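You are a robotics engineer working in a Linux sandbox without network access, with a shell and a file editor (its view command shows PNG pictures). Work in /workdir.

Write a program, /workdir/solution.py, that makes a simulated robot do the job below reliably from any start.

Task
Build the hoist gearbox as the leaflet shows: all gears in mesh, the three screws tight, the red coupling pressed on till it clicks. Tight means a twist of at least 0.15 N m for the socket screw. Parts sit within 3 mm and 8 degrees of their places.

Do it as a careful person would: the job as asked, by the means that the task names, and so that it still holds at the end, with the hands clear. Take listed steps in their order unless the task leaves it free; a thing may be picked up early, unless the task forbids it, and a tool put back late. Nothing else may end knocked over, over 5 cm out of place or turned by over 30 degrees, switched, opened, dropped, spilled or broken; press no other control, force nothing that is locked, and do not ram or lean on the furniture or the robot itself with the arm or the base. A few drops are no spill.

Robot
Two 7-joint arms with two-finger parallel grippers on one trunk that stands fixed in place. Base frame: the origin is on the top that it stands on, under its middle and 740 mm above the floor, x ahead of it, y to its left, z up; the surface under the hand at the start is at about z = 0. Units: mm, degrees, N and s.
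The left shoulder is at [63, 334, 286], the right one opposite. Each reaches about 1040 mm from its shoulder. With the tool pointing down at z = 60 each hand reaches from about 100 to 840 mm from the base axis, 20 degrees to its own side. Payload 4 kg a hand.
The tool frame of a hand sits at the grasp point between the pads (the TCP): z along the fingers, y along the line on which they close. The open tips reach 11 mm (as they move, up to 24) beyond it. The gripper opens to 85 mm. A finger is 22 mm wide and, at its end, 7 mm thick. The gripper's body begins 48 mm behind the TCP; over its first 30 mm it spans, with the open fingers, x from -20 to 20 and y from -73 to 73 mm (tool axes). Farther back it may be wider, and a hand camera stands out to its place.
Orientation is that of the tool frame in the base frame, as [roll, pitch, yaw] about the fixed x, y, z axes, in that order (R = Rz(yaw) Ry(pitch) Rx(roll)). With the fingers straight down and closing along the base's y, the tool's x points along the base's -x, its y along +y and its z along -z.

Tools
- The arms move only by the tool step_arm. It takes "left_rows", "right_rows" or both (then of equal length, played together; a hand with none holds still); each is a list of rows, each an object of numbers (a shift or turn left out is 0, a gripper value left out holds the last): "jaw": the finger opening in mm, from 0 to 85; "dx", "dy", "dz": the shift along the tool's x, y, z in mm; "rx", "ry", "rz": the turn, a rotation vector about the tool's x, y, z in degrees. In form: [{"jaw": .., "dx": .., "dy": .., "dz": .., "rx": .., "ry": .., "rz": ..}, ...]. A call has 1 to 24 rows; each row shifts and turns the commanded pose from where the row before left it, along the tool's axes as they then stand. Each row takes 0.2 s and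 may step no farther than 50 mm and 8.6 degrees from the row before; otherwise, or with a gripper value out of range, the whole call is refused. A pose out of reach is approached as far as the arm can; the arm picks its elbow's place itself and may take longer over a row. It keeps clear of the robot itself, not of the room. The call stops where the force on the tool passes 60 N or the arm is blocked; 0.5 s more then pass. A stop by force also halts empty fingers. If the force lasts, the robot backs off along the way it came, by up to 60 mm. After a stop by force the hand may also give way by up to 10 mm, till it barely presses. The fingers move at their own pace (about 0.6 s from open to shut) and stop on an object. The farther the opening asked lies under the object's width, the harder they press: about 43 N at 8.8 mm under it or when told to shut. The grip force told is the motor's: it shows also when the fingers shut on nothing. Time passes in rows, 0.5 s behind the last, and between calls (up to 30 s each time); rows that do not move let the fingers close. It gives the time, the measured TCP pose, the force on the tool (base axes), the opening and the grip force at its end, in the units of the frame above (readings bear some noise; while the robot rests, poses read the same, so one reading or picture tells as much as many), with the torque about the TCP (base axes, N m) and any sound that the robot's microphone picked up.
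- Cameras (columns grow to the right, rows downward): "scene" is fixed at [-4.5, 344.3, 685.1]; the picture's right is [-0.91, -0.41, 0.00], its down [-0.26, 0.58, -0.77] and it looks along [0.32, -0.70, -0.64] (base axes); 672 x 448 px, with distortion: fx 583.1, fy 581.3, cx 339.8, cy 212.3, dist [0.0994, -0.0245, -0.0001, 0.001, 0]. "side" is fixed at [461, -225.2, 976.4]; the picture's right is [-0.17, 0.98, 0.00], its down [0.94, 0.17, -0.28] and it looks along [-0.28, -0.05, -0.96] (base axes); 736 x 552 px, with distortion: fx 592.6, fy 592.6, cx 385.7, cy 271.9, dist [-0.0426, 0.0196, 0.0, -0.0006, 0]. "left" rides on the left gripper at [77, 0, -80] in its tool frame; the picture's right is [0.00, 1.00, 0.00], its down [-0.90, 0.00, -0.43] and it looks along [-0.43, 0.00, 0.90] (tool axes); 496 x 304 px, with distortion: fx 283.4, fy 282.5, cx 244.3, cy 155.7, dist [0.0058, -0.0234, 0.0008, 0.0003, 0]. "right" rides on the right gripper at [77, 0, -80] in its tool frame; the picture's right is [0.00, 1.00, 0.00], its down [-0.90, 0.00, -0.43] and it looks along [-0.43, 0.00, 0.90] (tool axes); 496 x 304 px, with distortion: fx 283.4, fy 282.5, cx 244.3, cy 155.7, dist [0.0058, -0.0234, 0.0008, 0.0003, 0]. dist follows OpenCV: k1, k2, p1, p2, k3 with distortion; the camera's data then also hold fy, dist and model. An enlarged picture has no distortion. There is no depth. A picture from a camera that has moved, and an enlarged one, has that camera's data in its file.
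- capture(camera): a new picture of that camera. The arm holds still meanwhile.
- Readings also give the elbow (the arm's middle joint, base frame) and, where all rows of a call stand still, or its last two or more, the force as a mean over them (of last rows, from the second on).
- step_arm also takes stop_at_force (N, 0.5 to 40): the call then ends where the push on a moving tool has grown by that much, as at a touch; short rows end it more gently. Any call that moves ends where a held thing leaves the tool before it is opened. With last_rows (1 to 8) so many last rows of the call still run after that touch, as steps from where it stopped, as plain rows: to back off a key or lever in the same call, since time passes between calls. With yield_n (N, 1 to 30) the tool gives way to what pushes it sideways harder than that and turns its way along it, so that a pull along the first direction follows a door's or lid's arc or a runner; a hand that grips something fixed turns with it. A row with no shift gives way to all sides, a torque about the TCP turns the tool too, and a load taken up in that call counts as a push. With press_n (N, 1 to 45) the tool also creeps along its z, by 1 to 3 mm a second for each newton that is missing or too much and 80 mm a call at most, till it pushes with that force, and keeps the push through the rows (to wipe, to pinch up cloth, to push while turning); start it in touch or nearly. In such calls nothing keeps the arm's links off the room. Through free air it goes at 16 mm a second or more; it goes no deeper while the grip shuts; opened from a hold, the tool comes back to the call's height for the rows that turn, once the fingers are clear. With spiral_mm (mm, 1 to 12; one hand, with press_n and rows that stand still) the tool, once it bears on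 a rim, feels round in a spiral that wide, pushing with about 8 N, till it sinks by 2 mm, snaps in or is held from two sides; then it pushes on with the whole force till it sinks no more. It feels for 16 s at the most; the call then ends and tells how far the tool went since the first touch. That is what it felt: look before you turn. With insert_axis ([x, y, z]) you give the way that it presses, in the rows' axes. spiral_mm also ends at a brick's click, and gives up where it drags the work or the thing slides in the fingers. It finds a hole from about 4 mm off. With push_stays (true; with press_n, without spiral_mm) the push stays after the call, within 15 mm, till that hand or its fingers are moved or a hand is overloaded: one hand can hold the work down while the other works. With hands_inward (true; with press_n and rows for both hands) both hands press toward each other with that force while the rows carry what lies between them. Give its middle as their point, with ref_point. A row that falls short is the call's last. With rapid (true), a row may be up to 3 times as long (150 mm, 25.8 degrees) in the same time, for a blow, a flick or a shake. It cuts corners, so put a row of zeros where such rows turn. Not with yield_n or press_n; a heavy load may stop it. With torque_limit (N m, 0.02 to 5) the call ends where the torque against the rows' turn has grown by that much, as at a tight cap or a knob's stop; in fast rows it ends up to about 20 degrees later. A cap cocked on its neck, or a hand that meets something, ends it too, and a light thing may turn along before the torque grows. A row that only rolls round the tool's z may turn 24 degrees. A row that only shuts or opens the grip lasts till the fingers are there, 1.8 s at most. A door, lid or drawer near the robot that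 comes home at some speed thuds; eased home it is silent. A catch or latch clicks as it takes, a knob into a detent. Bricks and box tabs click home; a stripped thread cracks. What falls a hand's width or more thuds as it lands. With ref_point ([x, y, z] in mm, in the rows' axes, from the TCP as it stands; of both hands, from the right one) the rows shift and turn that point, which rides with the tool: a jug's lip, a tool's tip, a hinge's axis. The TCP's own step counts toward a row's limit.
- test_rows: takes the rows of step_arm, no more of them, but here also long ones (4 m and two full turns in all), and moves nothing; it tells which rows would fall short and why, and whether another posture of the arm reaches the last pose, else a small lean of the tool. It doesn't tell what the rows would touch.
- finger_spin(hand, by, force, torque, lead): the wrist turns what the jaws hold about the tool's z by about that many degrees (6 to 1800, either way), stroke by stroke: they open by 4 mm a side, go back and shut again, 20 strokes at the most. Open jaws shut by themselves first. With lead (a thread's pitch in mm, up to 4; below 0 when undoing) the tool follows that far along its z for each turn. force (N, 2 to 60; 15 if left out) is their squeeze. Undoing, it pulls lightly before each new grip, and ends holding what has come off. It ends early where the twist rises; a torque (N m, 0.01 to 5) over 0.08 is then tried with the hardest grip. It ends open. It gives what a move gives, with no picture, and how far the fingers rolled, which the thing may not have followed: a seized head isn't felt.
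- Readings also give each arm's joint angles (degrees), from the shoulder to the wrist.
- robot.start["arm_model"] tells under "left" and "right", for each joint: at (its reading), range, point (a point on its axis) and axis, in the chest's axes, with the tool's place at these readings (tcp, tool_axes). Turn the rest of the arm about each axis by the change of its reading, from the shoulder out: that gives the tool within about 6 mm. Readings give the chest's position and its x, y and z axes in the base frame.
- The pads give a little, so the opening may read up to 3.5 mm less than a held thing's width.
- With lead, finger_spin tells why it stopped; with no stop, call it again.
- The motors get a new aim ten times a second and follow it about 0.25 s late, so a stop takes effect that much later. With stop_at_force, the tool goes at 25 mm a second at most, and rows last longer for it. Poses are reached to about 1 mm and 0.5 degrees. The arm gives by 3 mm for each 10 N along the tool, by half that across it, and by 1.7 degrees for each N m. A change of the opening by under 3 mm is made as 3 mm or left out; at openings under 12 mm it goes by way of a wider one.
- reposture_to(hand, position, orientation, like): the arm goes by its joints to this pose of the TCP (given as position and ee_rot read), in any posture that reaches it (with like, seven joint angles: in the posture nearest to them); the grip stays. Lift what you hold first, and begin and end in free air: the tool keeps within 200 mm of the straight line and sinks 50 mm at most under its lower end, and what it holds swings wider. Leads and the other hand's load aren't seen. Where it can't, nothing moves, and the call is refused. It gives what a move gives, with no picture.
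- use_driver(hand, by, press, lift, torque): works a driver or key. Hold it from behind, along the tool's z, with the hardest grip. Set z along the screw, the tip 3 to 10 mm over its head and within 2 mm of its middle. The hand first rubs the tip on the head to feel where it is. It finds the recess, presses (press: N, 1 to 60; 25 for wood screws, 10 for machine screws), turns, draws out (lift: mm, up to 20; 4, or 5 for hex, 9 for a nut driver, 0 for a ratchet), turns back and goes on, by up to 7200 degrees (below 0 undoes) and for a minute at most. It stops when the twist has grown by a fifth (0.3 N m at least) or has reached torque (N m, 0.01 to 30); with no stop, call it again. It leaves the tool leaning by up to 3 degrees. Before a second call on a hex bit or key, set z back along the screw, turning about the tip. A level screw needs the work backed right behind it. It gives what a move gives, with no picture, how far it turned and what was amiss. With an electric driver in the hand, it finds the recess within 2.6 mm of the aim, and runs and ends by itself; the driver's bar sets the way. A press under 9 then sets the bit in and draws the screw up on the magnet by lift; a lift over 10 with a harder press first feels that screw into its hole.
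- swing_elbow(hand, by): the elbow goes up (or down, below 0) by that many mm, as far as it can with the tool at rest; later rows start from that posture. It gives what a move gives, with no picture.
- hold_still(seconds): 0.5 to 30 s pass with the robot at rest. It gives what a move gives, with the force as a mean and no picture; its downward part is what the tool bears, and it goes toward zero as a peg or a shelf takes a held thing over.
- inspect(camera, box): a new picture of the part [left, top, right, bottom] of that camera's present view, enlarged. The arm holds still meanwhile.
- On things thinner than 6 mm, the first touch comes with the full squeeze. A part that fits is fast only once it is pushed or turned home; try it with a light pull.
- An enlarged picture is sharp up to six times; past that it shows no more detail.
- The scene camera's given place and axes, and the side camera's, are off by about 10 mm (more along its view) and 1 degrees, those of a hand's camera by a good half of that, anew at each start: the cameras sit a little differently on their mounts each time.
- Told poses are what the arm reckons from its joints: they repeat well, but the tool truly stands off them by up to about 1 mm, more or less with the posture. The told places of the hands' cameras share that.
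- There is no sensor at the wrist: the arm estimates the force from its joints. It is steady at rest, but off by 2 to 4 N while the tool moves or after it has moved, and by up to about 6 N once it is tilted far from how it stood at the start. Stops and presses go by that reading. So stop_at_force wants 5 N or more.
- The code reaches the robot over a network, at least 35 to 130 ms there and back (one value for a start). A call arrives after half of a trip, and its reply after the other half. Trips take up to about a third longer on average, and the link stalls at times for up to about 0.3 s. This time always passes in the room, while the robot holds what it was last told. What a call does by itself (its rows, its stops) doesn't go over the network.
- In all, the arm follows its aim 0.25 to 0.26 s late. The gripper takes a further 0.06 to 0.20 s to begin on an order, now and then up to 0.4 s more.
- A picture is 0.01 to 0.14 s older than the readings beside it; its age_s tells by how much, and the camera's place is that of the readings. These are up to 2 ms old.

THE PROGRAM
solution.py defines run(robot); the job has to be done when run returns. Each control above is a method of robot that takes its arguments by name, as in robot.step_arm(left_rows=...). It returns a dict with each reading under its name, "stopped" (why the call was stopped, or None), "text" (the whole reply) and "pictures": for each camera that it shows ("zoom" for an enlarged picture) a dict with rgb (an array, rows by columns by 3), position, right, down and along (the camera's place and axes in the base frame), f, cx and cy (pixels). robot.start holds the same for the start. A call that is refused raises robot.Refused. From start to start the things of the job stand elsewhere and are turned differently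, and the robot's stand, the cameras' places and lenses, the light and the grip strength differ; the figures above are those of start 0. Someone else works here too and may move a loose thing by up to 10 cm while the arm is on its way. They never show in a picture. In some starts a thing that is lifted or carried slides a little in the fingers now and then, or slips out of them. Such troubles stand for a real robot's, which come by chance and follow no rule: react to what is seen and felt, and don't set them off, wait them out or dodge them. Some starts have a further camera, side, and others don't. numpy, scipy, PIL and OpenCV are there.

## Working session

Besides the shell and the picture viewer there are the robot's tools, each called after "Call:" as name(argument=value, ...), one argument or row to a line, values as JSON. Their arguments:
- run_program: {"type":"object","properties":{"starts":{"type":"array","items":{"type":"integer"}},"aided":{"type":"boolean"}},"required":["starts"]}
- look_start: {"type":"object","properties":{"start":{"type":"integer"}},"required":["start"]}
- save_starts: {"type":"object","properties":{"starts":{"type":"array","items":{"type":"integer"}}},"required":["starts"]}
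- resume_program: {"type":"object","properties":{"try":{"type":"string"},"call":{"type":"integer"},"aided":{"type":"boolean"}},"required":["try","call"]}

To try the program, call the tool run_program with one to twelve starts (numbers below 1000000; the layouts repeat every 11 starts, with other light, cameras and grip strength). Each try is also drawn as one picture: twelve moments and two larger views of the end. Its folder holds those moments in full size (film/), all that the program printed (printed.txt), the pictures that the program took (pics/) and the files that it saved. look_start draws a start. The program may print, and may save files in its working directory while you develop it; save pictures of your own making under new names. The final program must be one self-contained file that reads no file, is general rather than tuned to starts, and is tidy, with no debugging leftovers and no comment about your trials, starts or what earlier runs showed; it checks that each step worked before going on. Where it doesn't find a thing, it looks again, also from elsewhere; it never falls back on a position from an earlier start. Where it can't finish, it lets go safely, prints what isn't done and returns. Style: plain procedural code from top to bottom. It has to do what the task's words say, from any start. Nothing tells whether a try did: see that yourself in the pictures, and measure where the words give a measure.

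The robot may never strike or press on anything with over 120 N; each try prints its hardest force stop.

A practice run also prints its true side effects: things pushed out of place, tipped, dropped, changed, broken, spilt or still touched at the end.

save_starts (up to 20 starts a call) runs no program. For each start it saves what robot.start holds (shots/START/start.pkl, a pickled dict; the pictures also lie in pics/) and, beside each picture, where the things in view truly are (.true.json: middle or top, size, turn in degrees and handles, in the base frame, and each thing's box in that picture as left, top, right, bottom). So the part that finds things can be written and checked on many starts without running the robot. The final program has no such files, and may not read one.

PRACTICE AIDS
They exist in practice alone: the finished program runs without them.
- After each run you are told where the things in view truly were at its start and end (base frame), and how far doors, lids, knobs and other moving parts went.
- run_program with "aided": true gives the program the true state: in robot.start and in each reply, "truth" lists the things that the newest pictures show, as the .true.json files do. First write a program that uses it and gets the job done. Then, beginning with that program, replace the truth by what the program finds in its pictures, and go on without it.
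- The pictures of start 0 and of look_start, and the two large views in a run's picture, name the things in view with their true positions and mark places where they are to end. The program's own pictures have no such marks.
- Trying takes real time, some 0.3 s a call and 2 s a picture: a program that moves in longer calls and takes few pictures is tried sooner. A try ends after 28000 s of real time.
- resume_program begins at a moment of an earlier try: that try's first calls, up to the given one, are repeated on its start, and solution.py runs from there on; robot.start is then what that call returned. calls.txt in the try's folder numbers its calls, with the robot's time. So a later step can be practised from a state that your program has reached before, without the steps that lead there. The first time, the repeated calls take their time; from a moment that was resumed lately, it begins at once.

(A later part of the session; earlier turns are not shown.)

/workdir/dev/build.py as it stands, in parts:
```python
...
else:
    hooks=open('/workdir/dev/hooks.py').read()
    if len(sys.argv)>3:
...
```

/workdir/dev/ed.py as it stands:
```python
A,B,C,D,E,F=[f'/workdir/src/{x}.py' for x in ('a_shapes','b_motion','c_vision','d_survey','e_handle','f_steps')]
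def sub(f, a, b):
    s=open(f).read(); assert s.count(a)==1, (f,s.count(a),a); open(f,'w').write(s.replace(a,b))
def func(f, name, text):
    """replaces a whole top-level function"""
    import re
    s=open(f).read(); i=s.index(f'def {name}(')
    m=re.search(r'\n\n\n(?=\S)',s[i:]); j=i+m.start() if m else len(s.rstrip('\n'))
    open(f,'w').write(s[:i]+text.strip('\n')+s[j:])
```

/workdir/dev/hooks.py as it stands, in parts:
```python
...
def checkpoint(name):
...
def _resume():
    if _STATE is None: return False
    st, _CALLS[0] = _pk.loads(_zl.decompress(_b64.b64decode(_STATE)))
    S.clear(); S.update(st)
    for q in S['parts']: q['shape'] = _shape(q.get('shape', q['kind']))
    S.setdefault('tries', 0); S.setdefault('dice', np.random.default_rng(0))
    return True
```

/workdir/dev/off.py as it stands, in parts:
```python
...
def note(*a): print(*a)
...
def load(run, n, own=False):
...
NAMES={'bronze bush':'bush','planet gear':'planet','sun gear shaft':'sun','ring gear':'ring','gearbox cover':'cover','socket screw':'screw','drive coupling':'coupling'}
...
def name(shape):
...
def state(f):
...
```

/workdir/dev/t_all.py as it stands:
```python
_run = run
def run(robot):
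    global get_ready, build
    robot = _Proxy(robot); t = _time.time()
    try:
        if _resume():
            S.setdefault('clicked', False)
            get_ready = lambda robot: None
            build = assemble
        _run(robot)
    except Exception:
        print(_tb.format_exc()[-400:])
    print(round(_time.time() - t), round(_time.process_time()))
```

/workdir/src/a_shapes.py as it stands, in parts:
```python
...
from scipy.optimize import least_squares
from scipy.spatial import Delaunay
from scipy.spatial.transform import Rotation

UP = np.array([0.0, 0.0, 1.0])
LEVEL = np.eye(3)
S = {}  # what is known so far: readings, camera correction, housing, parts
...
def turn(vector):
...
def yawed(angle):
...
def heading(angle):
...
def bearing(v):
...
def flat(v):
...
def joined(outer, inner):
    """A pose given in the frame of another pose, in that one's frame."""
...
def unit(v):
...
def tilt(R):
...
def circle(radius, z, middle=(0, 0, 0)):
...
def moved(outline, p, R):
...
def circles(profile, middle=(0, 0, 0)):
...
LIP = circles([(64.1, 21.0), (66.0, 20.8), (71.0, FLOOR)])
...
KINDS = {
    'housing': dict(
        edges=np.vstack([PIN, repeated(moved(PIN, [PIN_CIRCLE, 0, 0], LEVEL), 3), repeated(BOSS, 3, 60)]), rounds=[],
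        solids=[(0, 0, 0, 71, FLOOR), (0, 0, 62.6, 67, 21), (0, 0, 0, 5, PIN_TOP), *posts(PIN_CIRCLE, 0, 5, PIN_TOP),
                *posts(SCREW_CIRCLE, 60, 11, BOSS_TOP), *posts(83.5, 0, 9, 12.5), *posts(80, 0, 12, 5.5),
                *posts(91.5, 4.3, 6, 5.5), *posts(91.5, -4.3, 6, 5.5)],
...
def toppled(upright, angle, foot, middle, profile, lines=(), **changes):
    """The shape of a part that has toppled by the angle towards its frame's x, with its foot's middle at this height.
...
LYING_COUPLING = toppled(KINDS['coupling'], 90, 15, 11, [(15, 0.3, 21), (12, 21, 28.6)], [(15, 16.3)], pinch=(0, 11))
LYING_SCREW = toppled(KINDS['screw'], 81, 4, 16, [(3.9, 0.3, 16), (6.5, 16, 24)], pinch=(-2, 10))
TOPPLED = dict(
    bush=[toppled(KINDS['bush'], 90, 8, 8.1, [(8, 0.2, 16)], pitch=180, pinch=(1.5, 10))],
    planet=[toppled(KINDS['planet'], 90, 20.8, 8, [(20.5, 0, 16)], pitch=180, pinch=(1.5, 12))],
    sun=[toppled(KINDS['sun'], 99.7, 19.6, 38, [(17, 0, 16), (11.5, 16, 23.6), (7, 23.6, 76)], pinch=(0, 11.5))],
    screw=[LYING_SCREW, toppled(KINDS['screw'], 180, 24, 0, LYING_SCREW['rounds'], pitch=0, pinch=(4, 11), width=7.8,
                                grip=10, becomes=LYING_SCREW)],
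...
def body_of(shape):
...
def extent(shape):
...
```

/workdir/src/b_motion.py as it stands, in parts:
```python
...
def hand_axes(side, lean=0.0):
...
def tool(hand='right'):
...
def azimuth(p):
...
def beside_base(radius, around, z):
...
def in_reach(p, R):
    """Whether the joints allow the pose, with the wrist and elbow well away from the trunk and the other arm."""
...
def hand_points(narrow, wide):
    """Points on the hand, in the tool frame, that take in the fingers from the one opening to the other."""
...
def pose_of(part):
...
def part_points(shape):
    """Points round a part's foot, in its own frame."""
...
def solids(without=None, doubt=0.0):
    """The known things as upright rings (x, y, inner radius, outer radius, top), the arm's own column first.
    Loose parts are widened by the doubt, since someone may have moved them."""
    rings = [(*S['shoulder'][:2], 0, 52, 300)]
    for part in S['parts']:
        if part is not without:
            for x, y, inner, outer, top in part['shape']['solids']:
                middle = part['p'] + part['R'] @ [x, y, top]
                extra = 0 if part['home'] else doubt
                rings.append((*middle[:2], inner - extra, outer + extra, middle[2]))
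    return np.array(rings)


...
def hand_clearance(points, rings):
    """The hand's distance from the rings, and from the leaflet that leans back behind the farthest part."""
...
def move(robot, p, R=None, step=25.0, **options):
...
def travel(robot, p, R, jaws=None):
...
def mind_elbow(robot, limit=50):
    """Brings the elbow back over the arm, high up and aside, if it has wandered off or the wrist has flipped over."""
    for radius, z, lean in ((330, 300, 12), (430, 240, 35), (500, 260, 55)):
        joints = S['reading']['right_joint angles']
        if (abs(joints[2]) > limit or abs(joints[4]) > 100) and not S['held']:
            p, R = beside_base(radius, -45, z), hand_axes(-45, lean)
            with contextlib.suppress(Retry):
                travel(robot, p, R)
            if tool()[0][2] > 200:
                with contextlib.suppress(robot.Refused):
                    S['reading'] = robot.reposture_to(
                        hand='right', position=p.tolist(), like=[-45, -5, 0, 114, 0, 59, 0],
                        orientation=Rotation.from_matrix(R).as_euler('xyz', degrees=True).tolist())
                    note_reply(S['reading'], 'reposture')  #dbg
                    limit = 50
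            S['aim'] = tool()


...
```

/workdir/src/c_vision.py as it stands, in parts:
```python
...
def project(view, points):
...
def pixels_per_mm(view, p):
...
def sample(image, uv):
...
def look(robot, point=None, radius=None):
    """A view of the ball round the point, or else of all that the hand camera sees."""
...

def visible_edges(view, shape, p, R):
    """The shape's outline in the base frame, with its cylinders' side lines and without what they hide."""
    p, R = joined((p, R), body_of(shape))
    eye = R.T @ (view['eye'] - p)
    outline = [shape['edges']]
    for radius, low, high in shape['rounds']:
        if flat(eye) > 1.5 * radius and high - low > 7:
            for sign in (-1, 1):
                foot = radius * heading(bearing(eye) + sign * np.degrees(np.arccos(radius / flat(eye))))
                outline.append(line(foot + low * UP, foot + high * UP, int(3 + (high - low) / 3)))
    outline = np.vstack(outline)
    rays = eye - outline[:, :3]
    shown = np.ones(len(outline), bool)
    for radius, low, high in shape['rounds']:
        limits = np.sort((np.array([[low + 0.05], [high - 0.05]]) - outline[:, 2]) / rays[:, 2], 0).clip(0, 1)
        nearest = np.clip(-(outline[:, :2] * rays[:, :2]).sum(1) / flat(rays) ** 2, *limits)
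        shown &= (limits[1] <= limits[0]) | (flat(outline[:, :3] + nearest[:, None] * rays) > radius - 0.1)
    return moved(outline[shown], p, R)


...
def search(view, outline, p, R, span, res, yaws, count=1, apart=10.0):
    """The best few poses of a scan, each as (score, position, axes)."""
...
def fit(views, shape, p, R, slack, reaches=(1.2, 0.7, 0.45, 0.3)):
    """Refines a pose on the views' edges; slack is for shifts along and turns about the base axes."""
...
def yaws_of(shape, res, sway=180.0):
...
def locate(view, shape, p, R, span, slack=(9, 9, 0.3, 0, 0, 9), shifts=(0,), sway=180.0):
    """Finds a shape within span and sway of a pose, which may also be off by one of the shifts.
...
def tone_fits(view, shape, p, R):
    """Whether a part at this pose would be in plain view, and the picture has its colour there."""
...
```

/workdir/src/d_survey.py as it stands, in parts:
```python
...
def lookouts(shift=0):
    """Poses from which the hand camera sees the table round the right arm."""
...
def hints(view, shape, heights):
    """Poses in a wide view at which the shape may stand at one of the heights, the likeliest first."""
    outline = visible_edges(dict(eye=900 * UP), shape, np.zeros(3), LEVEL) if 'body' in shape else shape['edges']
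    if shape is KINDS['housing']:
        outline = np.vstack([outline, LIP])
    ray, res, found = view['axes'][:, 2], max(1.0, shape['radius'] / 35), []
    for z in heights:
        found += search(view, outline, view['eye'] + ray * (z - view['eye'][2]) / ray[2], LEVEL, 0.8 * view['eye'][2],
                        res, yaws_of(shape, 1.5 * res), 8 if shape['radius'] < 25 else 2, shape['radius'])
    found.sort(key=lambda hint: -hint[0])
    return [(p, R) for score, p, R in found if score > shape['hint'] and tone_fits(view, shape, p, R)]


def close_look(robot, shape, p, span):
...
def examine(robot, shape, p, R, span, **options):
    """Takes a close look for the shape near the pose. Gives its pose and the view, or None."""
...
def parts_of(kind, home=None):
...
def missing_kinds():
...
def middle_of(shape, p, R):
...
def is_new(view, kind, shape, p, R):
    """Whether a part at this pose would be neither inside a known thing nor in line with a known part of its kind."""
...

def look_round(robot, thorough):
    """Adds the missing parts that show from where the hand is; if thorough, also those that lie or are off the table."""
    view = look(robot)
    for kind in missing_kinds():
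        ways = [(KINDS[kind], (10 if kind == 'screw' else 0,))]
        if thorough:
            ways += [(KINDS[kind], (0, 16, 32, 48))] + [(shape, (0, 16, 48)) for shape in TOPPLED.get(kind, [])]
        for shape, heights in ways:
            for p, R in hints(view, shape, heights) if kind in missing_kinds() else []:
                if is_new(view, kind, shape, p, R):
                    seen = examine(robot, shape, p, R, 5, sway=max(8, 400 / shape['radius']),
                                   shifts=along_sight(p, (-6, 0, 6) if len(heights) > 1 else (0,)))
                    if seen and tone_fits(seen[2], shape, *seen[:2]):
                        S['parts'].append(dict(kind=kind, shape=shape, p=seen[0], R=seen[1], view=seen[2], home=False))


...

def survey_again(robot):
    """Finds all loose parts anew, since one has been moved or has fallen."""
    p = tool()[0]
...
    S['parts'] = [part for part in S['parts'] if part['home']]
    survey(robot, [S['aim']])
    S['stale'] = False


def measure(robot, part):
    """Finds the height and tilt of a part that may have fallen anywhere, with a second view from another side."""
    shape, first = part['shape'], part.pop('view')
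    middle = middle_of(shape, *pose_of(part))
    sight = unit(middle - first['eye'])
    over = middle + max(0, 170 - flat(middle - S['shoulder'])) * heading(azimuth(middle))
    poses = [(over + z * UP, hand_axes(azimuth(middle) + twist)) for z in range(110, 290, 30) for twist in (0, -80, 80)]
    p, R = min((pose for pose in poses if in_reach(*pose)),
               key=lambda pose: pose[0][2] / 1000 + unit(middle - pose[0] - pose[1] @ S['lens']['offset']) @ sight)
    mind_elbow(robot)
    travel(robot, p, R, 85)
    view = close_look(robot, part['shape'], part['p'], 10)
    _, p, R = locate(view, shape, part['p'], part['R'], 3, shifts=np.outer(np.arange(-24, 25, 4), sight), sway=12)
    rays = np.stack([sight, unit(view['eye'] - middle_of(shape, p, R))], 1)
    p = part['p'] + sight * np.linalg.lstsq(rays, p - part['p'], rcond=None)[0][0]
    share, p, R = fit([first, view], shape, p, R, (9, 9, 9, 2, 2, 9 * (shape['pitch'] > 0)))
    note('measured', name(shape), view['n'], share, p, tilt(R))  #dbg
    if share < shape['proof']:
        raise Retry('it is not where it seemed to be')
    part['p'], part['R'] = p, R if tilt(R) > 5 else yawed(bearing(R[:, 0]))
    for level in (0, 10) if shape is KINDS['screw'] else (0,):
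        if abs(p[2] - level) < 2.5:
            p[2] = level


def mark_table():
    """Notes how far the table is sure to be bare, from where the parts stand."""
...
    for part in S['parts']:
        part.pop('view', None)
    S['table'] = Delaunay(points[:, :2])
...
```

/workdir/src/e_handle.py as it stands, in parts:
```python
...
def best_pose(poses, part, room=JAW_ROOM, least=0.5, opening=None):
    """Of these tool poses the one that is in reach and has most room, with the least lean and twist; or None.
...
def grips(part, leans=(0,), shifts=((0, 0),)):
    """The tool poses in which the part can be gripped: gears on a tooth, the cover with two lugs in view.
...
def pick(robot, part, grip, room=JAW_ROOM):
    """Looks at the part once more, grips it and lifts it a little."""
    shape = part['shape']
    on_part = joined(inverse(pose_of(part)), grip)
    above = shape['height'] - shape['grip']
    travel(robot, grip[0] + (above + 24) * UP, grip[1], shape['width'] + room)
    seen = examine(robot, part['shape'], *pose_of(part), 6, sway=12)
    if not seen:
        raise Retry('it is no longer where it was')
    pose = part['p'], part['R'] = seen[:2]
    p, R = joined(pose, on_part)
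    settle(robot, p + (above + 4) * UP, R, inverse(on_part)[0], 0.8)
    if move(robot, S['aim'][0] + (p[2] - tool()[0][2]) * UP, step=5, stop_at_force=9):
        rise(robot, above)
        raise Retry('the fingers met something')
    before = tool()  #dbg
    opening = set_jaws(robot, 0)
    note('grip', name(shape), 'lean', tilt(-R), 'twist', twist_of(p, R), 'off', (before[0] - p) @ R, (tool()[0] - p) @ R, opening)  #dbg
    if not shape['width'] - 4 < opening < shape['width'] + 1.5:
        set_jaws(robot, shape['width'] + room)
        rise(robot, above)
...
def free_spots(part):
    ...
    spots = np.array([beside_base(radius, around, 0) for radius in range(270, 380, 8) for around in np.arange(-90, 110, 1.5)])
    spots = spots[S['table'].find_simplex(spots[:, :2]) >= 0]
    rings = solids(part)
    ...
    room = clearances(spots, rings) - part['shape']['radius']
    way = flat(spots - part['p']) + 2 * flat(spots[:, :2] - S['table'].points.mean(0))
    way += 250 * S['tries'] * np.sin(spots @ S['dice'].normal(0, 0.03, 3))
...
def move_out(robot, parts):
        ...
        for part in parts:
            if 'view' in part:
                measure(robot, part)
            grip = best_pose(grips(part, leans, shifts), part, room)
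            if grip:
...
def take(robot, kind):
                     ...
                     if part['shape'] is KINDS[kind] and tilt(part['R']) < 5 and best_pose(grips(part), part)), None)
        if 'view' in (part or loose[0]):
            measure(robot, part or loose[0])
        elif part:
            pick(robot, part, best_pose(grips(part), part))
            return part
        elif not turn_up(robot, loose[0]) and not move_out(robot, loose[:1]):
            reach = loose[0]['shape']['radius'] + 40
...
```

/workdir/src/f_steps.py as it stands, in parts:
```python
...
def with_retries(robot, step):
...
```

View /workdir/v/m.png

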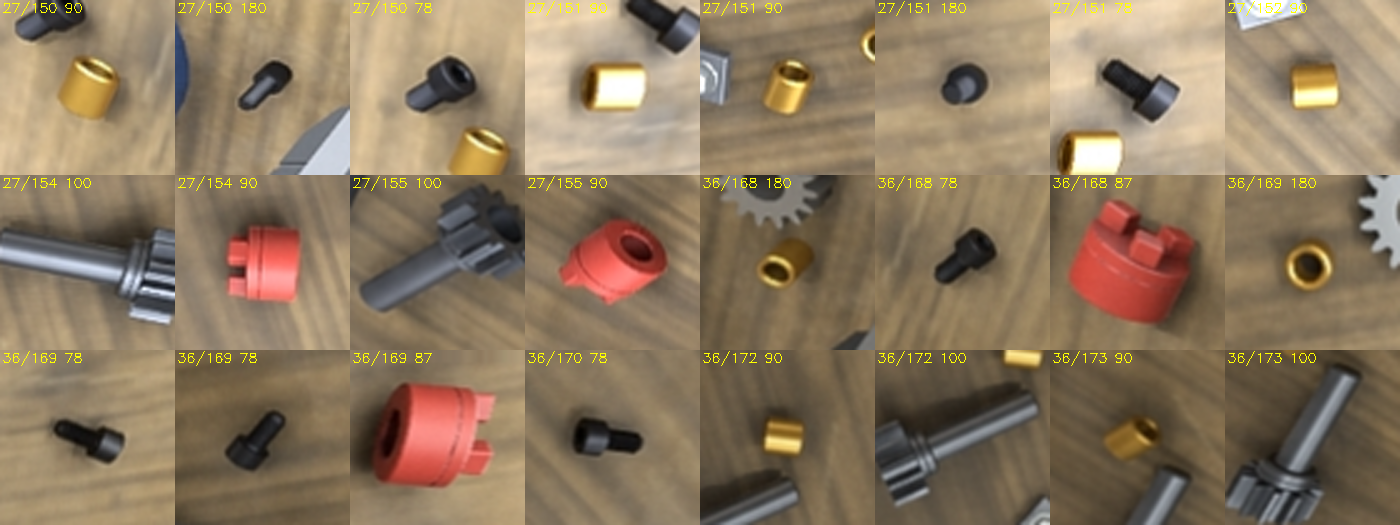

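```bash
cd /workdir/dev; python3 - <<'E'
from ed import *
sub(A,"toppled(KINDS['screw'], 81, 4, 16,","toppled(KINDS['screw'], 78, 3.6, 16,")
sub(E,"    if move(robot, S['aim'][0] + (p[2] - tool()[0][2]) * UP, step=5, stop_at_force=9):\n","    move(robot, S['aim'][0] + (p[2] - tool()[0][2]) * UP, step=5, stop_at_force=9)\n    if tool()[0][2] > p[2] + 4:\n")
E
nproc; cat > x2.py <<'E'
from off import *
from multiprocessing import Pool
cv2.setNumThreads(1)
W={27:range(150,158),36:range(168,176)}
def job(a):
    s,n=a
    v=load(f'/workdir/runs/027_start{s}',n,True); out=[]
    for kind,shapes in TOPPLED.items():
      for i,shape in enumerate(shapes):
        if kind=='planet': continue
        T=[np.array(t['centre']) for t in v['truth'] if NAMES.get(t['name'])==kind and ((20<t['tilt']<150) if i==0 else t['tilt']>150)]
        T=[c for c in T if sample(v['free'],project(v,c)[None,None])[0,0]>.5]
        t0=time.time()
        outline=visible_edges(dict(eye=900*UP),shape,np.zeros(3),LEVEL)
        ray=v['axes'][:,2]; res=max(1.0,shape['radius']/35)*float(sys.argv[1])
        found=search(v,outline,v['eye']-ray*v['eye'][2]/ray[2],LEVEL,0.8*v['eye'][2],res,yaws_of(shape,1.5*res),8,shape['radius'])
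        dt=time.time()-t0
        tr=[]
        for c in T:
            h=[(k,f) for k,f in enumerate(found) if flat(f[1]-c)<9]
            ang=np.degrees(np.arctan2(flat(c-v['eye']),v['eye'][2]))
            tr.append(f"{h[0][1][0]:.2f}#{h[0][0]}{'' if tone_fits(v,shape,*h[0][1][1:]) else 'T!'}@{ang:.0f}" if h else f'miss@{ang:.0f}')
        fa=[round(float(f[0]),2) for f in found if all(flat(f[1]-c)>=9 for c in T) and tone_fits(v,shape,*f[1:])]
        out.append((name(shape),tr,fa[:2],dt))
    return out
with Pool(4) as P: R=P.map(job,[(s,n) for s in W for n in W[s]])
for nm in [o[0] for o in R[0]]:
    rows=[o for r in R for o in r if o[0]==nm]
    print(nm,'t',round(np.mean([o[3] for o in rows]),1),'true',[t for o in rows for t in o[1]],'\n   false',sorted([f for o in rows for f in o[2]])[::-1][:14])
E
time python3 x2.py 1; python3 x2.py 1.5
```

```text
2
bush~0 t 3.1 true ['0.40#0@27', '0.48#0@22', '0.37#1@39', 'miss@51', '0.40#0@14', '0.35#0@39', '0.34#6@38', 'miss@35', '0.40#0@36', 'miss@45', '0.34#2@29', '0.41#0@5', 'miss@35'] 
   false [0.41, 0.41, 0.4, 0.39, 0.38, 0.38, 0.38, 0.37, 0.37, 0.36, 0.35, 0.35, 0.34, 0.34]
sun~0 t 33.4 true ['0.26#1@16', '0.29#1@32', '0.32#0@5', '0.27#2@37'] 
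   false [0.31, 0.3, 0.28, 0.25, 0.25, 0.24, 0.24, 0.23, 0.23, 0.23, 0.22, 0.22, 0.22, 0.22]
screw~0 t 12.8 true ['0.42#0@28', '0.36#0@24', 'miss@52', '0.28#4@35', '0.40#0@26', '0.37#0@19', '0.25#2@30', '0.25#4@33', '0.47#0@15', '0.37#0@45', 'miss@41', '0.36#0@30', 'miss@41', 'miss@39', '0.40#0@30'] 
   false [0.35, 0.34, 0.32, 0.32, 0.32, 0.31, 0.3, 0.3, 0.3, 0.3, 0.3, 0.29, 0.29, 0.29]
screw~1 t 0.2 true ['0.45#1@49', '0.59#0@18', '0.49#2@30', 'miss@36', '0.40#4@32'] 
   false [0.88, 0.85, 0.55, 0.52, 0.51, 0.49, 0.49, 0.49, 0.47, 0.47, 0.46, 0.46, 0.45, 0.44]
coupling~0 t 27.7 true ['0.30#1@1', 'miss@38', '0.20#6@30', '0.28#0@22', 'miss@52', 'miss@33', '0.28#1@26'] 
   false []
coupling~1 t 0.1 true [] 
   false [0.44, 0.31, 0.28]
bush~0 t 0.9 true ['0.37#0@27', '0.42#0@22', '0.36#1@39', 'miss@51', '0.38#0@14', '0.32#2@39', 'miss@38', 'miss@35', '0.41#0@36', 'miss@45', '0.34#1@29', '0.38#1@5', 'miss@35'] 
   false [0.39, 0.38, 0.38, 0.37, 0.37, 0.36, 0.35, 0.35, 0.35, 0.35, 0.35, 0.35, 0.34, 0.34]
sun~0 t 8.9 true ['0.23#7@16', '0.30#1@32', 'miss@5', '0.24#3@37'] 
   false [0.33, 0.33, 0.3, 0.29, 0.26, 0.26, 0.25, 0.24, 0.24, 0.24, 0.24, 0.24, 0.23, 0.23]
screw~0 t 3.1 true ['0.38#0@28', '0.38#0@24', 'miss@52', '0.28#6@35', '0.36#0@26', '0.35#0@19', '0.28#1@30', '0.25#5@33', '0.41#0@15', '0.38#0@45', 'miss@41', '0.33#1@30', 'miss@41', 'miss@39', '0.38#0@30'] 
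   false [0.38, 0.33, 0.32, 0.31, 0.3, 0.3, 0.3, 0.3, 0.29, 0.29, 0.29, 0.29, 0.28, 0.28]
screw~1 t 0.1 true ['0.50#0@49', '0.60#0@18', '0.52#2@30', 'miss@36', '0.40#4@32'] 
   false [0.91, 0.89, 0.6, 0.6, 0.59, 0.57, 0.56, 0.55, 0.55, 0.54, 0.53, 0.5, 0.5, 0.49]
coupling~0 t 5.5 true ['0.32#0@1', 'miss@38', 'miss@30', '0.28#0@22', 'miss@52', 'miss@33', 'miss@26'] 
   false []
coupling~1 t 0.0 true [] 
   false [0.43, 0.37, 0.34]
real	5m9.582s
user	10m12.640s
sys	0m1.989s
```

```bash
cd /workdir/dev; cat > p4.py <<'E'
from ed import *
func(C,'tone_fits','''
def tones(rgb, view):
    """The logarithms of red by green, of green by blue, and of green by the view's middling green."""
    red, green, blue = np.moveaxis(rgb + 2.0, -1, 0)
    return np.log(np.stack([red / green, green / blue, green / np.median(view['rgb'][..., 1])], -1))


def in_tone(shape, tone):
    return np.all((tone > shape['tone'][0]) & (tone < shape['tone'][1]), -1)


def tone_fits(view, shape, p, R):
    """Whether a part at this pose would be in plain view, and the picture has its colour there."""
    p, R = joined((p, R), body_of(shape))
    uv = project(view, circles(shape['skin'])[:, :3] @ R.T + p)[None]
    shown = sample(view['free'], uv)[0] > 0.5
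    return shown.mean() > 0.7 and in_tone(shape, tones(np.median(sample(view['rgb'], uv)[0][shown], 0), view))


def sightings(view, shape, middle, span):
    """Poses, with the shape's middle near this one, that the edges in a view from above suggest."""
    away = view['eye'] - middle
    R = Rotation.align_vectors([away], [UP])[0].as_matrix()
    outline = moved(visible_edges(view, shape, middle - shape['height'] / 2 * R[:, 2], R), -middle @ R, R.T)
    outline[:, :2] /= 1 - outline[:, 2:3] / np.linalg.norm(away)
    outline[:, 3:] /= flat(outline[:, 3:])[:, None] + 0.01
    outline[:, 2] = 0
    res = max(0.6, shape['radius'] / 50)
    found = search(view, outline, middle, R, span, res, yaws_of(shape, 1.5 * res), 2 + int(span / 12), shape['radius'] / 2)
    return [(score, p - shape['height'] / 2 * UP, yawed(bearing(R[:, 0]))) for score, p, R in found]
''')
sub(C,"def visible_edges(view, shape, p, R):\n","def visible_edges(view, shape, p, R):\n")
sub(D,"    outline = visible_edges(dict(eye=900 * UP), shape, np.zeros(3), LEVEL) if 'body' in shape else shape['edges']\n    if shape is KINDS['housing']:\n        outline = np.vstack([outline, LIP])\n",
      "    outline = np.vstack([shape['edges'], LIP]) if shape is KINDS['housing'] else shape['edges']\n")
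func(D,'look_round','''
def look_round(robot, view):
    """Adds the missing parts that the wide view, taken from where the hand is, shows standing upright."""
    for kind in missing_kinds():
        shape = KINDS[kind]
        for p, R in hints(view, shape, [10 if kind == 'screw' else 0]):
            if is_new(view, kind, shape, p, R):
                seen = examine(robot, shape, p, R, 5, sway=max(8, 400 / shape['radius']))
                if seen and tone_fits(seen[2], shape, *seen[:2]):
                    S['parts'].append(dict(kind=kind, shape=shape, p=seen[0], R=seen[1], home=False))


def blobs(view, shape):
    """The middles of the patches in a wide view that have the shape's colour and size and are no known thing."""
    tone = tones(cv2.GaussianBlur(view['rgb'], (0, 0), 0.7), view)
    free = (view['free'] > 0.5).astype(np.uint8)
    for x, y, _, outer, top in solids():
        hull = np.vstack([circle(outer + 1.5, z, (x, y, 0))[:, :3] for z in (0, min(top, 150))])
        cv2.fillConvexPoly(free, cv2.convexHull(project(view, hull).clip(-9000, 9000).astype(np.int32)), 0)
    table = np.median(tone[free & (tone[..., 1] > 0.12)  > 0], 0) if (tone[..., 1] > 0.12).mean() > 0.2 else np.zeros(3)
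    mask = free & in_tone(shape, tone) & (flat(tone - table) > 0.22)
    _, _, stats, centres = cv2.connectedComponentsWithStats(cv2.morphologyEx(mask, cv2.MORPH_CLOSE, np.ones((3, 3))))
    for area, centre in zip(stats[1:, cv2.CC_STAT_AREA], centres[1:]):
        ray = view['axes'] @ np.r_[centre - view['centre'], view['f']]
        middle = view['eye'] + ray * (10 - view['eye'][2]) / ray[2]
        size = area / pixels_per_mm(view, middle) ** 2 / (2 * shape['radius'] * shape['height'])
        if 0.25 < size < 4 and 70 < flat(middle - S['shoulder']) < 520 and abs(azimuth(middle)) < 115:
            yield middle


def viewpoints(middle, lean):
    """Poses of the hand over this point, or as near to that as the arm's column lets it come; the lowest first."""
    over = beside_base(max(170, flat(middle - S['shoulder'])), azimuth(middle), middle[2])
    poses = [(over + z * UP, hand_axes(azimuth(middle) + twist, lean)) for z in range(120, 300, 30) for twist in (0, -80, 80)]
    return [pose for pose in poses if in_reach(*pose)]


def leaning(shape, p, R):
    """The pose, and others with the same middle that lean this way and that."""
    leans = [angle * heading(way) for angle, step in ((0, 360), (14, 60), (28, 30)) for way in range(0, 360, step)]
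    if 'body' in shape and shape['pitch']:
        leans = np.outer([0, -14, 14, -28, 28], R[:, 1])
    return [(p + shape['height'] / 2 * (R[:, 2] - turn(lean) @ R[:, 2]), turn(lean) @ R) for lean in leans]


def best_guesses(view, kind, middle, span):
    """The shapes and poses that a part of this kind may have near the middle, each with its agreement, the best first."""
    sight, guesses = unit(middle - view['eye']), []
    for shape in [KINDS[kind], *TOPPLED.get(kind, [])]:
        found = [seen for shift in (-24, -12, 0, 12) for seen in sightings(view, shape, middle + shift * sight, span)]
        found = [seen for seen in found if tone_fits(view, shape, *seen[1:]) and is_new(view, kind, shape, *seen[1:])]
        for _, p, R in sorted(found, key=lambda seen: -seen[0])[:3]:
            for pose in leaning(shape, p, R):
                guesses.append((*locate(view, shape, *pose, 3, (9, 9, 5, 3, 3, 9), sway=6 if 'body' in shape else 30), shape))
                if guesses[-1][0] > 0.8:
                    break
    return sorted(guesses, key=lambda guess: -guess[0])


def identify(robot, kind, middle, span):
    """Looks closely for a part that may lie anyhow near the middle. Adds it if a view from another side bears it out."""
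    mind_elbow(robot)
    travel(robot, *next(pose for pose in viewpoints(middle, 10) if pose[0][2] > middle[2] + 140 + span), 85)
    first = look(robot, middle, max(extent(KINDS[kind]), 0.6 * KINDS[kind]['height']) + span)
    guesses = best_guesses(first, kind, middle, span)
    note('identify', kind, first['n'], middle, [(name(g[3]), round(g[0], 2), round(tilt(g[2]))) for g in guesses[:4]])  #dbg
    if not guesses or guesses[0][0] < 0.35:
        return
    _, p, R, shape = guesses[0]
    middle = middle_of(shape, p, R)
    sight = unit(middle - first['eye'])
    travel(robot, *min(viewpoints(middle, 0), key=lambda pose: pose[0][2] / 1000
                       + unit(middle - pose[0] - pose[1] @ S['lens']['offset']) @ sight), 85)
    second = close_look(robot, shape, p, 12)
    share, p, R, shape = max((triangulate(first, second, guess[3], *guess[1:3]) for guess in guesses[:5]), key=lambda seen: seen[0])
    note('measured', name(shape), second['n'], share, p, bearing(R[:, 0]), tilt(R))  #dbg
    if share > shape['proof'] and is_new(second, kind, shape, p, R):
        if tilt(R) < 5:
            R = yawed(bearing(R[:, 0]))
            p[2] = next((level for level in ((0, 10) if shape is KINDS['screw'] else (0,)) if abs(p[2] - level) < 2.5), p[2])
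        S['parts'].append(dict(kind=kind, shape=shape, p=p, R=R, home=False))


def triangulate(first, second, shape, p, R):
    """Corrects a pose from the first view by the second. Gives the agreement of both, the pose and the shape."""
    sight = unit(middle_of(shape, p, R) - first['eye'])
    _, p_seen, R = locate(second, shape, p, R, 3, shifts=np.outer(np.arange(-24, 25, 6), sight), sway=6)
    rays = np.stack([sight, unit(second['eye'] - middle_of(shape, p_seen, R))], 1)
    p = p + sight * np.linalg.lstsq(rays, p_seen - p, rcond=None)[0][0]
    return *fit([first, second], shape, p, R, (9, 9, 9, 5, 5, 9 * (shape['pitch'] > 0)), (1.8, 1.2, 0.7, 0.45, 0.3)), shape
''')
func(D,'survey','''
def survey(robot, before=None):
    """Looks round until all parts are found. Those that are not as they were before, if that is given, or that don't
    stand upright on the table, are identified one by one."""
    here, views, tried = S['aim'], [], []
    for poses in ([here, *lookouts()[::-1]], lookouts(-18)):
        known = len(S['parts'])
        for p, R in poses:
            if missing_kinds():
                mind_elbow(robot)
                travel(robot, p, R, 85)
                views.append(look(robot))
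                look_round(robot, views[-1])
        shifted = [part for part in S['parts'][known:] if before is not None and not any(
            old['shape'] is part['shape'] and np.linalg.norm(old['p'] - part['p']) < 2.5 for old in before)]
        S['parts'] = [part for part in S['parts'] if not any(part is other for other in shifted)]
        for kind in missing_kinds():
            places = [middle_of(part['shape'], *pose_of(part)) for part in shifted if part['kind'] == kind]
            places += sorted((middle for view in views for middle in blobs(view, KINDS[kind])), key=lambda p: flat(p - here[0]))
            note('suspects', kind, np.array(places)[:, :2].round().tolist() if places else [])  #dbg
            for middle in places:
                if kind in missing_kinds() and all(other != kind or flat(middle - p) > 18 for other, p in tried):
                    tried.append((kind, middle))
                    identify(robot, kind, middle, 22)
            if kind in missing_kinds() and before is not None:
                identify(robot, kind, S['housing']['p'] + (50 if parts_of('cover', True) else 28) * UP, 85)
''')
func(D,'survey_again','''
def survey_again(robot):
    """Finds all loose parts anew, since one has been moved or has fallen."""
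    p, before = tool()[0], [part for part in S['parts'] if not part['home']]
    travel(robot, beside_base(max(170, flat(p - S['shoulder']) - 60), azimuth(p), 200), hand_axes(azimuth(p)), 85)
    S['parts'] = [part for part in S['parts'] if part['home']]
    survey(robot, before)
    S['stale'] = False
''')
import re
s=open(D).read(); i=s.index('def measure('); j=s.index('def mark_table('); s=s[:i]+s[j:]
s=s.replace("""    for part in S['parts']:
        part.pop('view', None)
""","")
open(D,'w').write(s)
sub(E,"""            if 'view' in part:
                measure(robot, part)
""","")
sub(E,"""        if 'view' in (part or loose[0]):
            measure(robot, part or loose[0])
        elif part:
            pick(robot, part, best_pose(grips(part), part))
            return part
        elif not turn_up""","""        if part:
            pick(robot, part, best_pose(grips(part), part))
            return part
        if not turn_up""")
E
python3 p4.py; cat > x3.py <<'E'
from off import *
W={27:range(150,158),36:range(168,176)}
ims=[]
for s in W:
    state(f'../runs/027_start{s}/state_looked.pkl')
    S['parts']=[q for q in S['parts'] if 'body' not in q['shape']]
    V=[load(f'/workdir/runs/027_start{s}',n,True) for n in W[s]]
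    for kind in ('bush','planet','sun','screw','coupling','ring','cover'):
        T={tuple(t['centre']) for v in V for t in v['truth'] if NAMES.get(t['name'])==kind}
        T=[np.array(c) for c in T if not any(q['kind']==kind and flat(q['p']-np.array(c))<15 for q in S['parts'])]
        B=[m for v in V for m in blobs(v,KINDS[kind])]
        print(s,kind,'hit',[[int(flat(m-c)) for m in B if flat(m-c)<25] for c in T],'false',[m[:2].round().astype(int).tolist() for m in B if all(flat(m-c)>=25 for c in T)])
E
python3 x3.py
```

```text
27 bush hit [[1, 4, 4, 5, 2, 8], [1, 4, 9, 8, 1]] false [[201, 64], [195, 60]]
27 planet hit [[6, 3, 1]] false [[276, -486], [225, -571], [134, -580], [63, -595], [26, -45], [219, 131], [305, 72], [443, -69], [446, -86], [287, 130], [302, 75], [320, -588], [315, -638], [502, -405]]
27 sun hit [[12, 8]] false [[107, -39], [-50, -3], [109, -41], [287, 130], [320, -588], [502, -405]]
27 screw hit [[1, 0, 0, 1, 0], [4, 1, 2, 3]] false [[72, -617], [67, -588], [105, -44], [107, -39], [222, 129], [309, 72], [443, -69], [108, -43], [446, -86], [287, 129], [572, -278], [22, 24], [565, -214], [549, -249], [550, -194], [509, -121], [456, -116], [313, -772], [326, -742], [298, -759], [181, -707], [145, -764]]
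27 coupling hit [[1, 2]] false []
27 ring hit [] false [[225, -571], [134, -580], [63, -595], [105, -44], [107, -39], [219, 131], [305, 72], [109, -41], [287, 130], [302, 75], [320, -588], [502, -405]]
27 cover hit [] false [[-76, -13]]
36 bush hit [[4, 1, 3, 8, 7], [2, 0]] false [[310, -477], [389, -13], [298, -474]]
36 planet hit [[1, 1, 1, 11, 2, 6]] false [[26, -43], [232, 137], [441, -75], [178, 37], [445, -89], [285, 133], [171, 41], [36, 11], [505, -403]]
36 sun hit [[12, 18]] false [[288, -363], [287, -364], [287, -366], [232, 137], [285, 133], [285, -363], [505, -403], [281, -364]]
36 screw hit [[0, 3, 9, 5, 1], [3, 3]] false [[282, -371], [289, -358], [287, -368], [441, -75], [173, 39], [19, -45], [445, -89], [284, 132], [169, 41], [39, 12], [548, -250], [549, -191], [510, -118], [489, -264], [458, -116], [372, -650], [296, -360], [282, -363], [492, -404], [-16, -702], [281, -364], [-40, -660], [-59, -677]]
36 coupling hit [[5, 0, 1, 5, 6]] false []
36 ring hit [] false [[288, -363], [287, -364], [287, -366], [232, 137], [178, 37], [285, 133], [171, 41], [285, -363], [505, -403], [281, -364]]
36 cover hit [] false [[524, -131]]
```

```bash
cd /workdir/dev; cat > p5.py <<'E'
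from ed import *
sub(A,"from scipy.spatial import Delaunay\n","")
func(D,'mark_table','''
def mark_table():
    """Notes how far the table is sure to be bare, from where the parts stand."""
    points = np.vstack([part_points(part['shape']) @ part['R'].T + part['p'] for part in S['parts']])
    S['table'] = cv2.convexHull(points[:, :2].astype(np.float32))[:, 0]
    S['far edge'] = max(part['p'][0] + part['shape']['radius'] for part in S['parts'])


def off_table(p):
    """How far the point is outside the known part of the table; below 0 inside."""
    return -cv2.pointPolygonTest(S['table'], (float(p[0]), float(p[1])), True)
''')
sub(E,"spots = spots[S['table'].find_simplex(spots[:, :2]) >= 0]","spots = spots[[off_table(spot) < 0 for spot in spots]]")
sub(E,"S['table'].points.mean(0)","S['table'].mean(0)")
sub(D,"if 0.25 < size < 4 and 70 < flat(middle - S['shoulder']) < 520 and abs(azimuth(middle)) < 115:","if 0.25 < size < 4 and off_table(middle) < 130 and flat(middle) > 90 and middle[0] < S['far edge'] + 25:")
sub(D,"    table = np.median(tone[free & (tone[..., 1] > 0.12)  > 0], 0) if (tone[..., 1] > 0.12).mean() > 0.2 else np.zeros(3)\n    mask = free & in_tone(shape, tone) & (flat(tone - table) > 0.22)\n",
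"    uv = project(view, np.array([(x, y, 0) for x, y in S['table']])).clip(-9000, 9000).astype(np.int32)\n    table = tone[free & cv2.fillConvexPoly(np.zeros_like(free), uv, 1) > 0]\n    if len(table) < 3000:\n        return\n    mask = free & in_tone(shape, tone) & (flat(tone - np.median(table, 0)) > 0.22)\n")
sub(D,"    return [pose for pose in poses if in_reach(*pose)]","    return [(p, R) for p, R in poses if in_reach(p, R) and hand_clearance(hand_points(85, 85) @ R.T + p, solids()) > 5]")
sub(D,"""    mind_elbow(robot)
    travel(robot, *next(pose for pose in viewpoints(middle, 10) if pose[0][2] > middle[2] + 140 + span), 85)
""","""    poses = [pose for pose in viewpoints(middle, 10) if pose[0][2] > middle[2] + 140 + span]
    if not poses:
        return
    mind_elbow(robot)
    travel(robot, *poses[0], 85)
""")
sub(D,"min(viewpoints(middle, 0), key","min(viewpoints(middle, 0) or poses, key")
sub(D,"""        shifted = [part""","""        if before is None:
            mark_table()
        shifted = [part""")
sub(D,"key=lambda p: flat(p - here[0]))","key=lambda p: flat(p - here[0]) + 5 * max(0, off_table(p)))")
sub(D,"""                    identify(robot, kind, middle, 22)""","""                    with contextlib.suppress(Retry):
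                        identify(robot, kind, middle, 22)""")
E
python3 p5.py
python3 - <<'E'
for f in ('hooks.py','off.py'):
    s=open(f).read()
    s=s.replace("S.setdefault('tries', 0);","S['table'] = cv2.convexHull(S['table'].points.astype(np.float32))[:, 0] if hasattr(S['table'], 'points') else S['table']\n    S.setdefault('tries', 0);")
    open(f,'w').write(s)
E
python3 x3.py | cut -c1-200
cat > t_find.py <<'E'
def assemble(robot):
    with_retries(robot, survey_again)
    checkpoint('found')
    for q in S['parts']: note(name(q['shape']), q['p'], bearing(q['R'][:, 0]), tilt(q['R']))
E
cat t_all.py >> t_find.py; cd ..; python3 dev/build.py dev t_find runs/027_start27/state_looked.pkl
```

```text
27 bush hit [[1, 4, 4, 5, 2, 8], [1, 4, 9, 8, 1]] false [[201, 60], [393, -14], [196, 60]]
27 planet hit [[5, 3, 2]] false [[276, -486], [223, -572], [109, -587], [305, 72], [443, -52], [301, 75], [469, -595], [400, -605]]
27 sun hit [[12, 7]] false [[223, -572], [109, -587], [107, -39], [469, -595], [326, -609]]
27 screw hit [[1, 0, 0, 1, 0], [4, 1, 2, 3]] false [[106, -45], [107, -39], [310, 71], [393, -14], [443, -51], [444, -102], [108, -43], [453, -114], [453, -568], [456, -116], [395, -596], [312, -647]]
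27 coupling hit [[1, 2]] false []
27 ring hit [] false [[223, -572], [109, -587], [106, -45], [107, -39], [305, 72], [301, 75], [469, -595], [326, -609]]
27 cover hit [] false []
36 bush hit [[4, 1, 2, 8, 7], [2, 0]] false [[456, -53], [385, -31], [298, -474]]
36 planet hit [[1, 1, 1, 11, 3, 6]] false [[177, 37], [171, 41]]
36 sun hit [[13, 19]] false [[288, -364], [287, -364], [287, -366], [285, -363], [281, -364]]
36 screw hit [[0, 4, 10, 1], [3, 3]] false [[282, -371], [289, -359], [287, -367], [441, -47], [170, 39], [441, -100], [450, -112], [168, 41], [458, -116], [372, -650], [296, -360], [282, -363], [281,
36 coupling hit [[5, 0, 1, 5, 6]] false []
36 ring hit [] false [[288, -364], [287, -364], [287, -366], [177, 37], [171, 41], [285, -363], [281, -364]]
36 cover hit [] false []
resume at call 452
```

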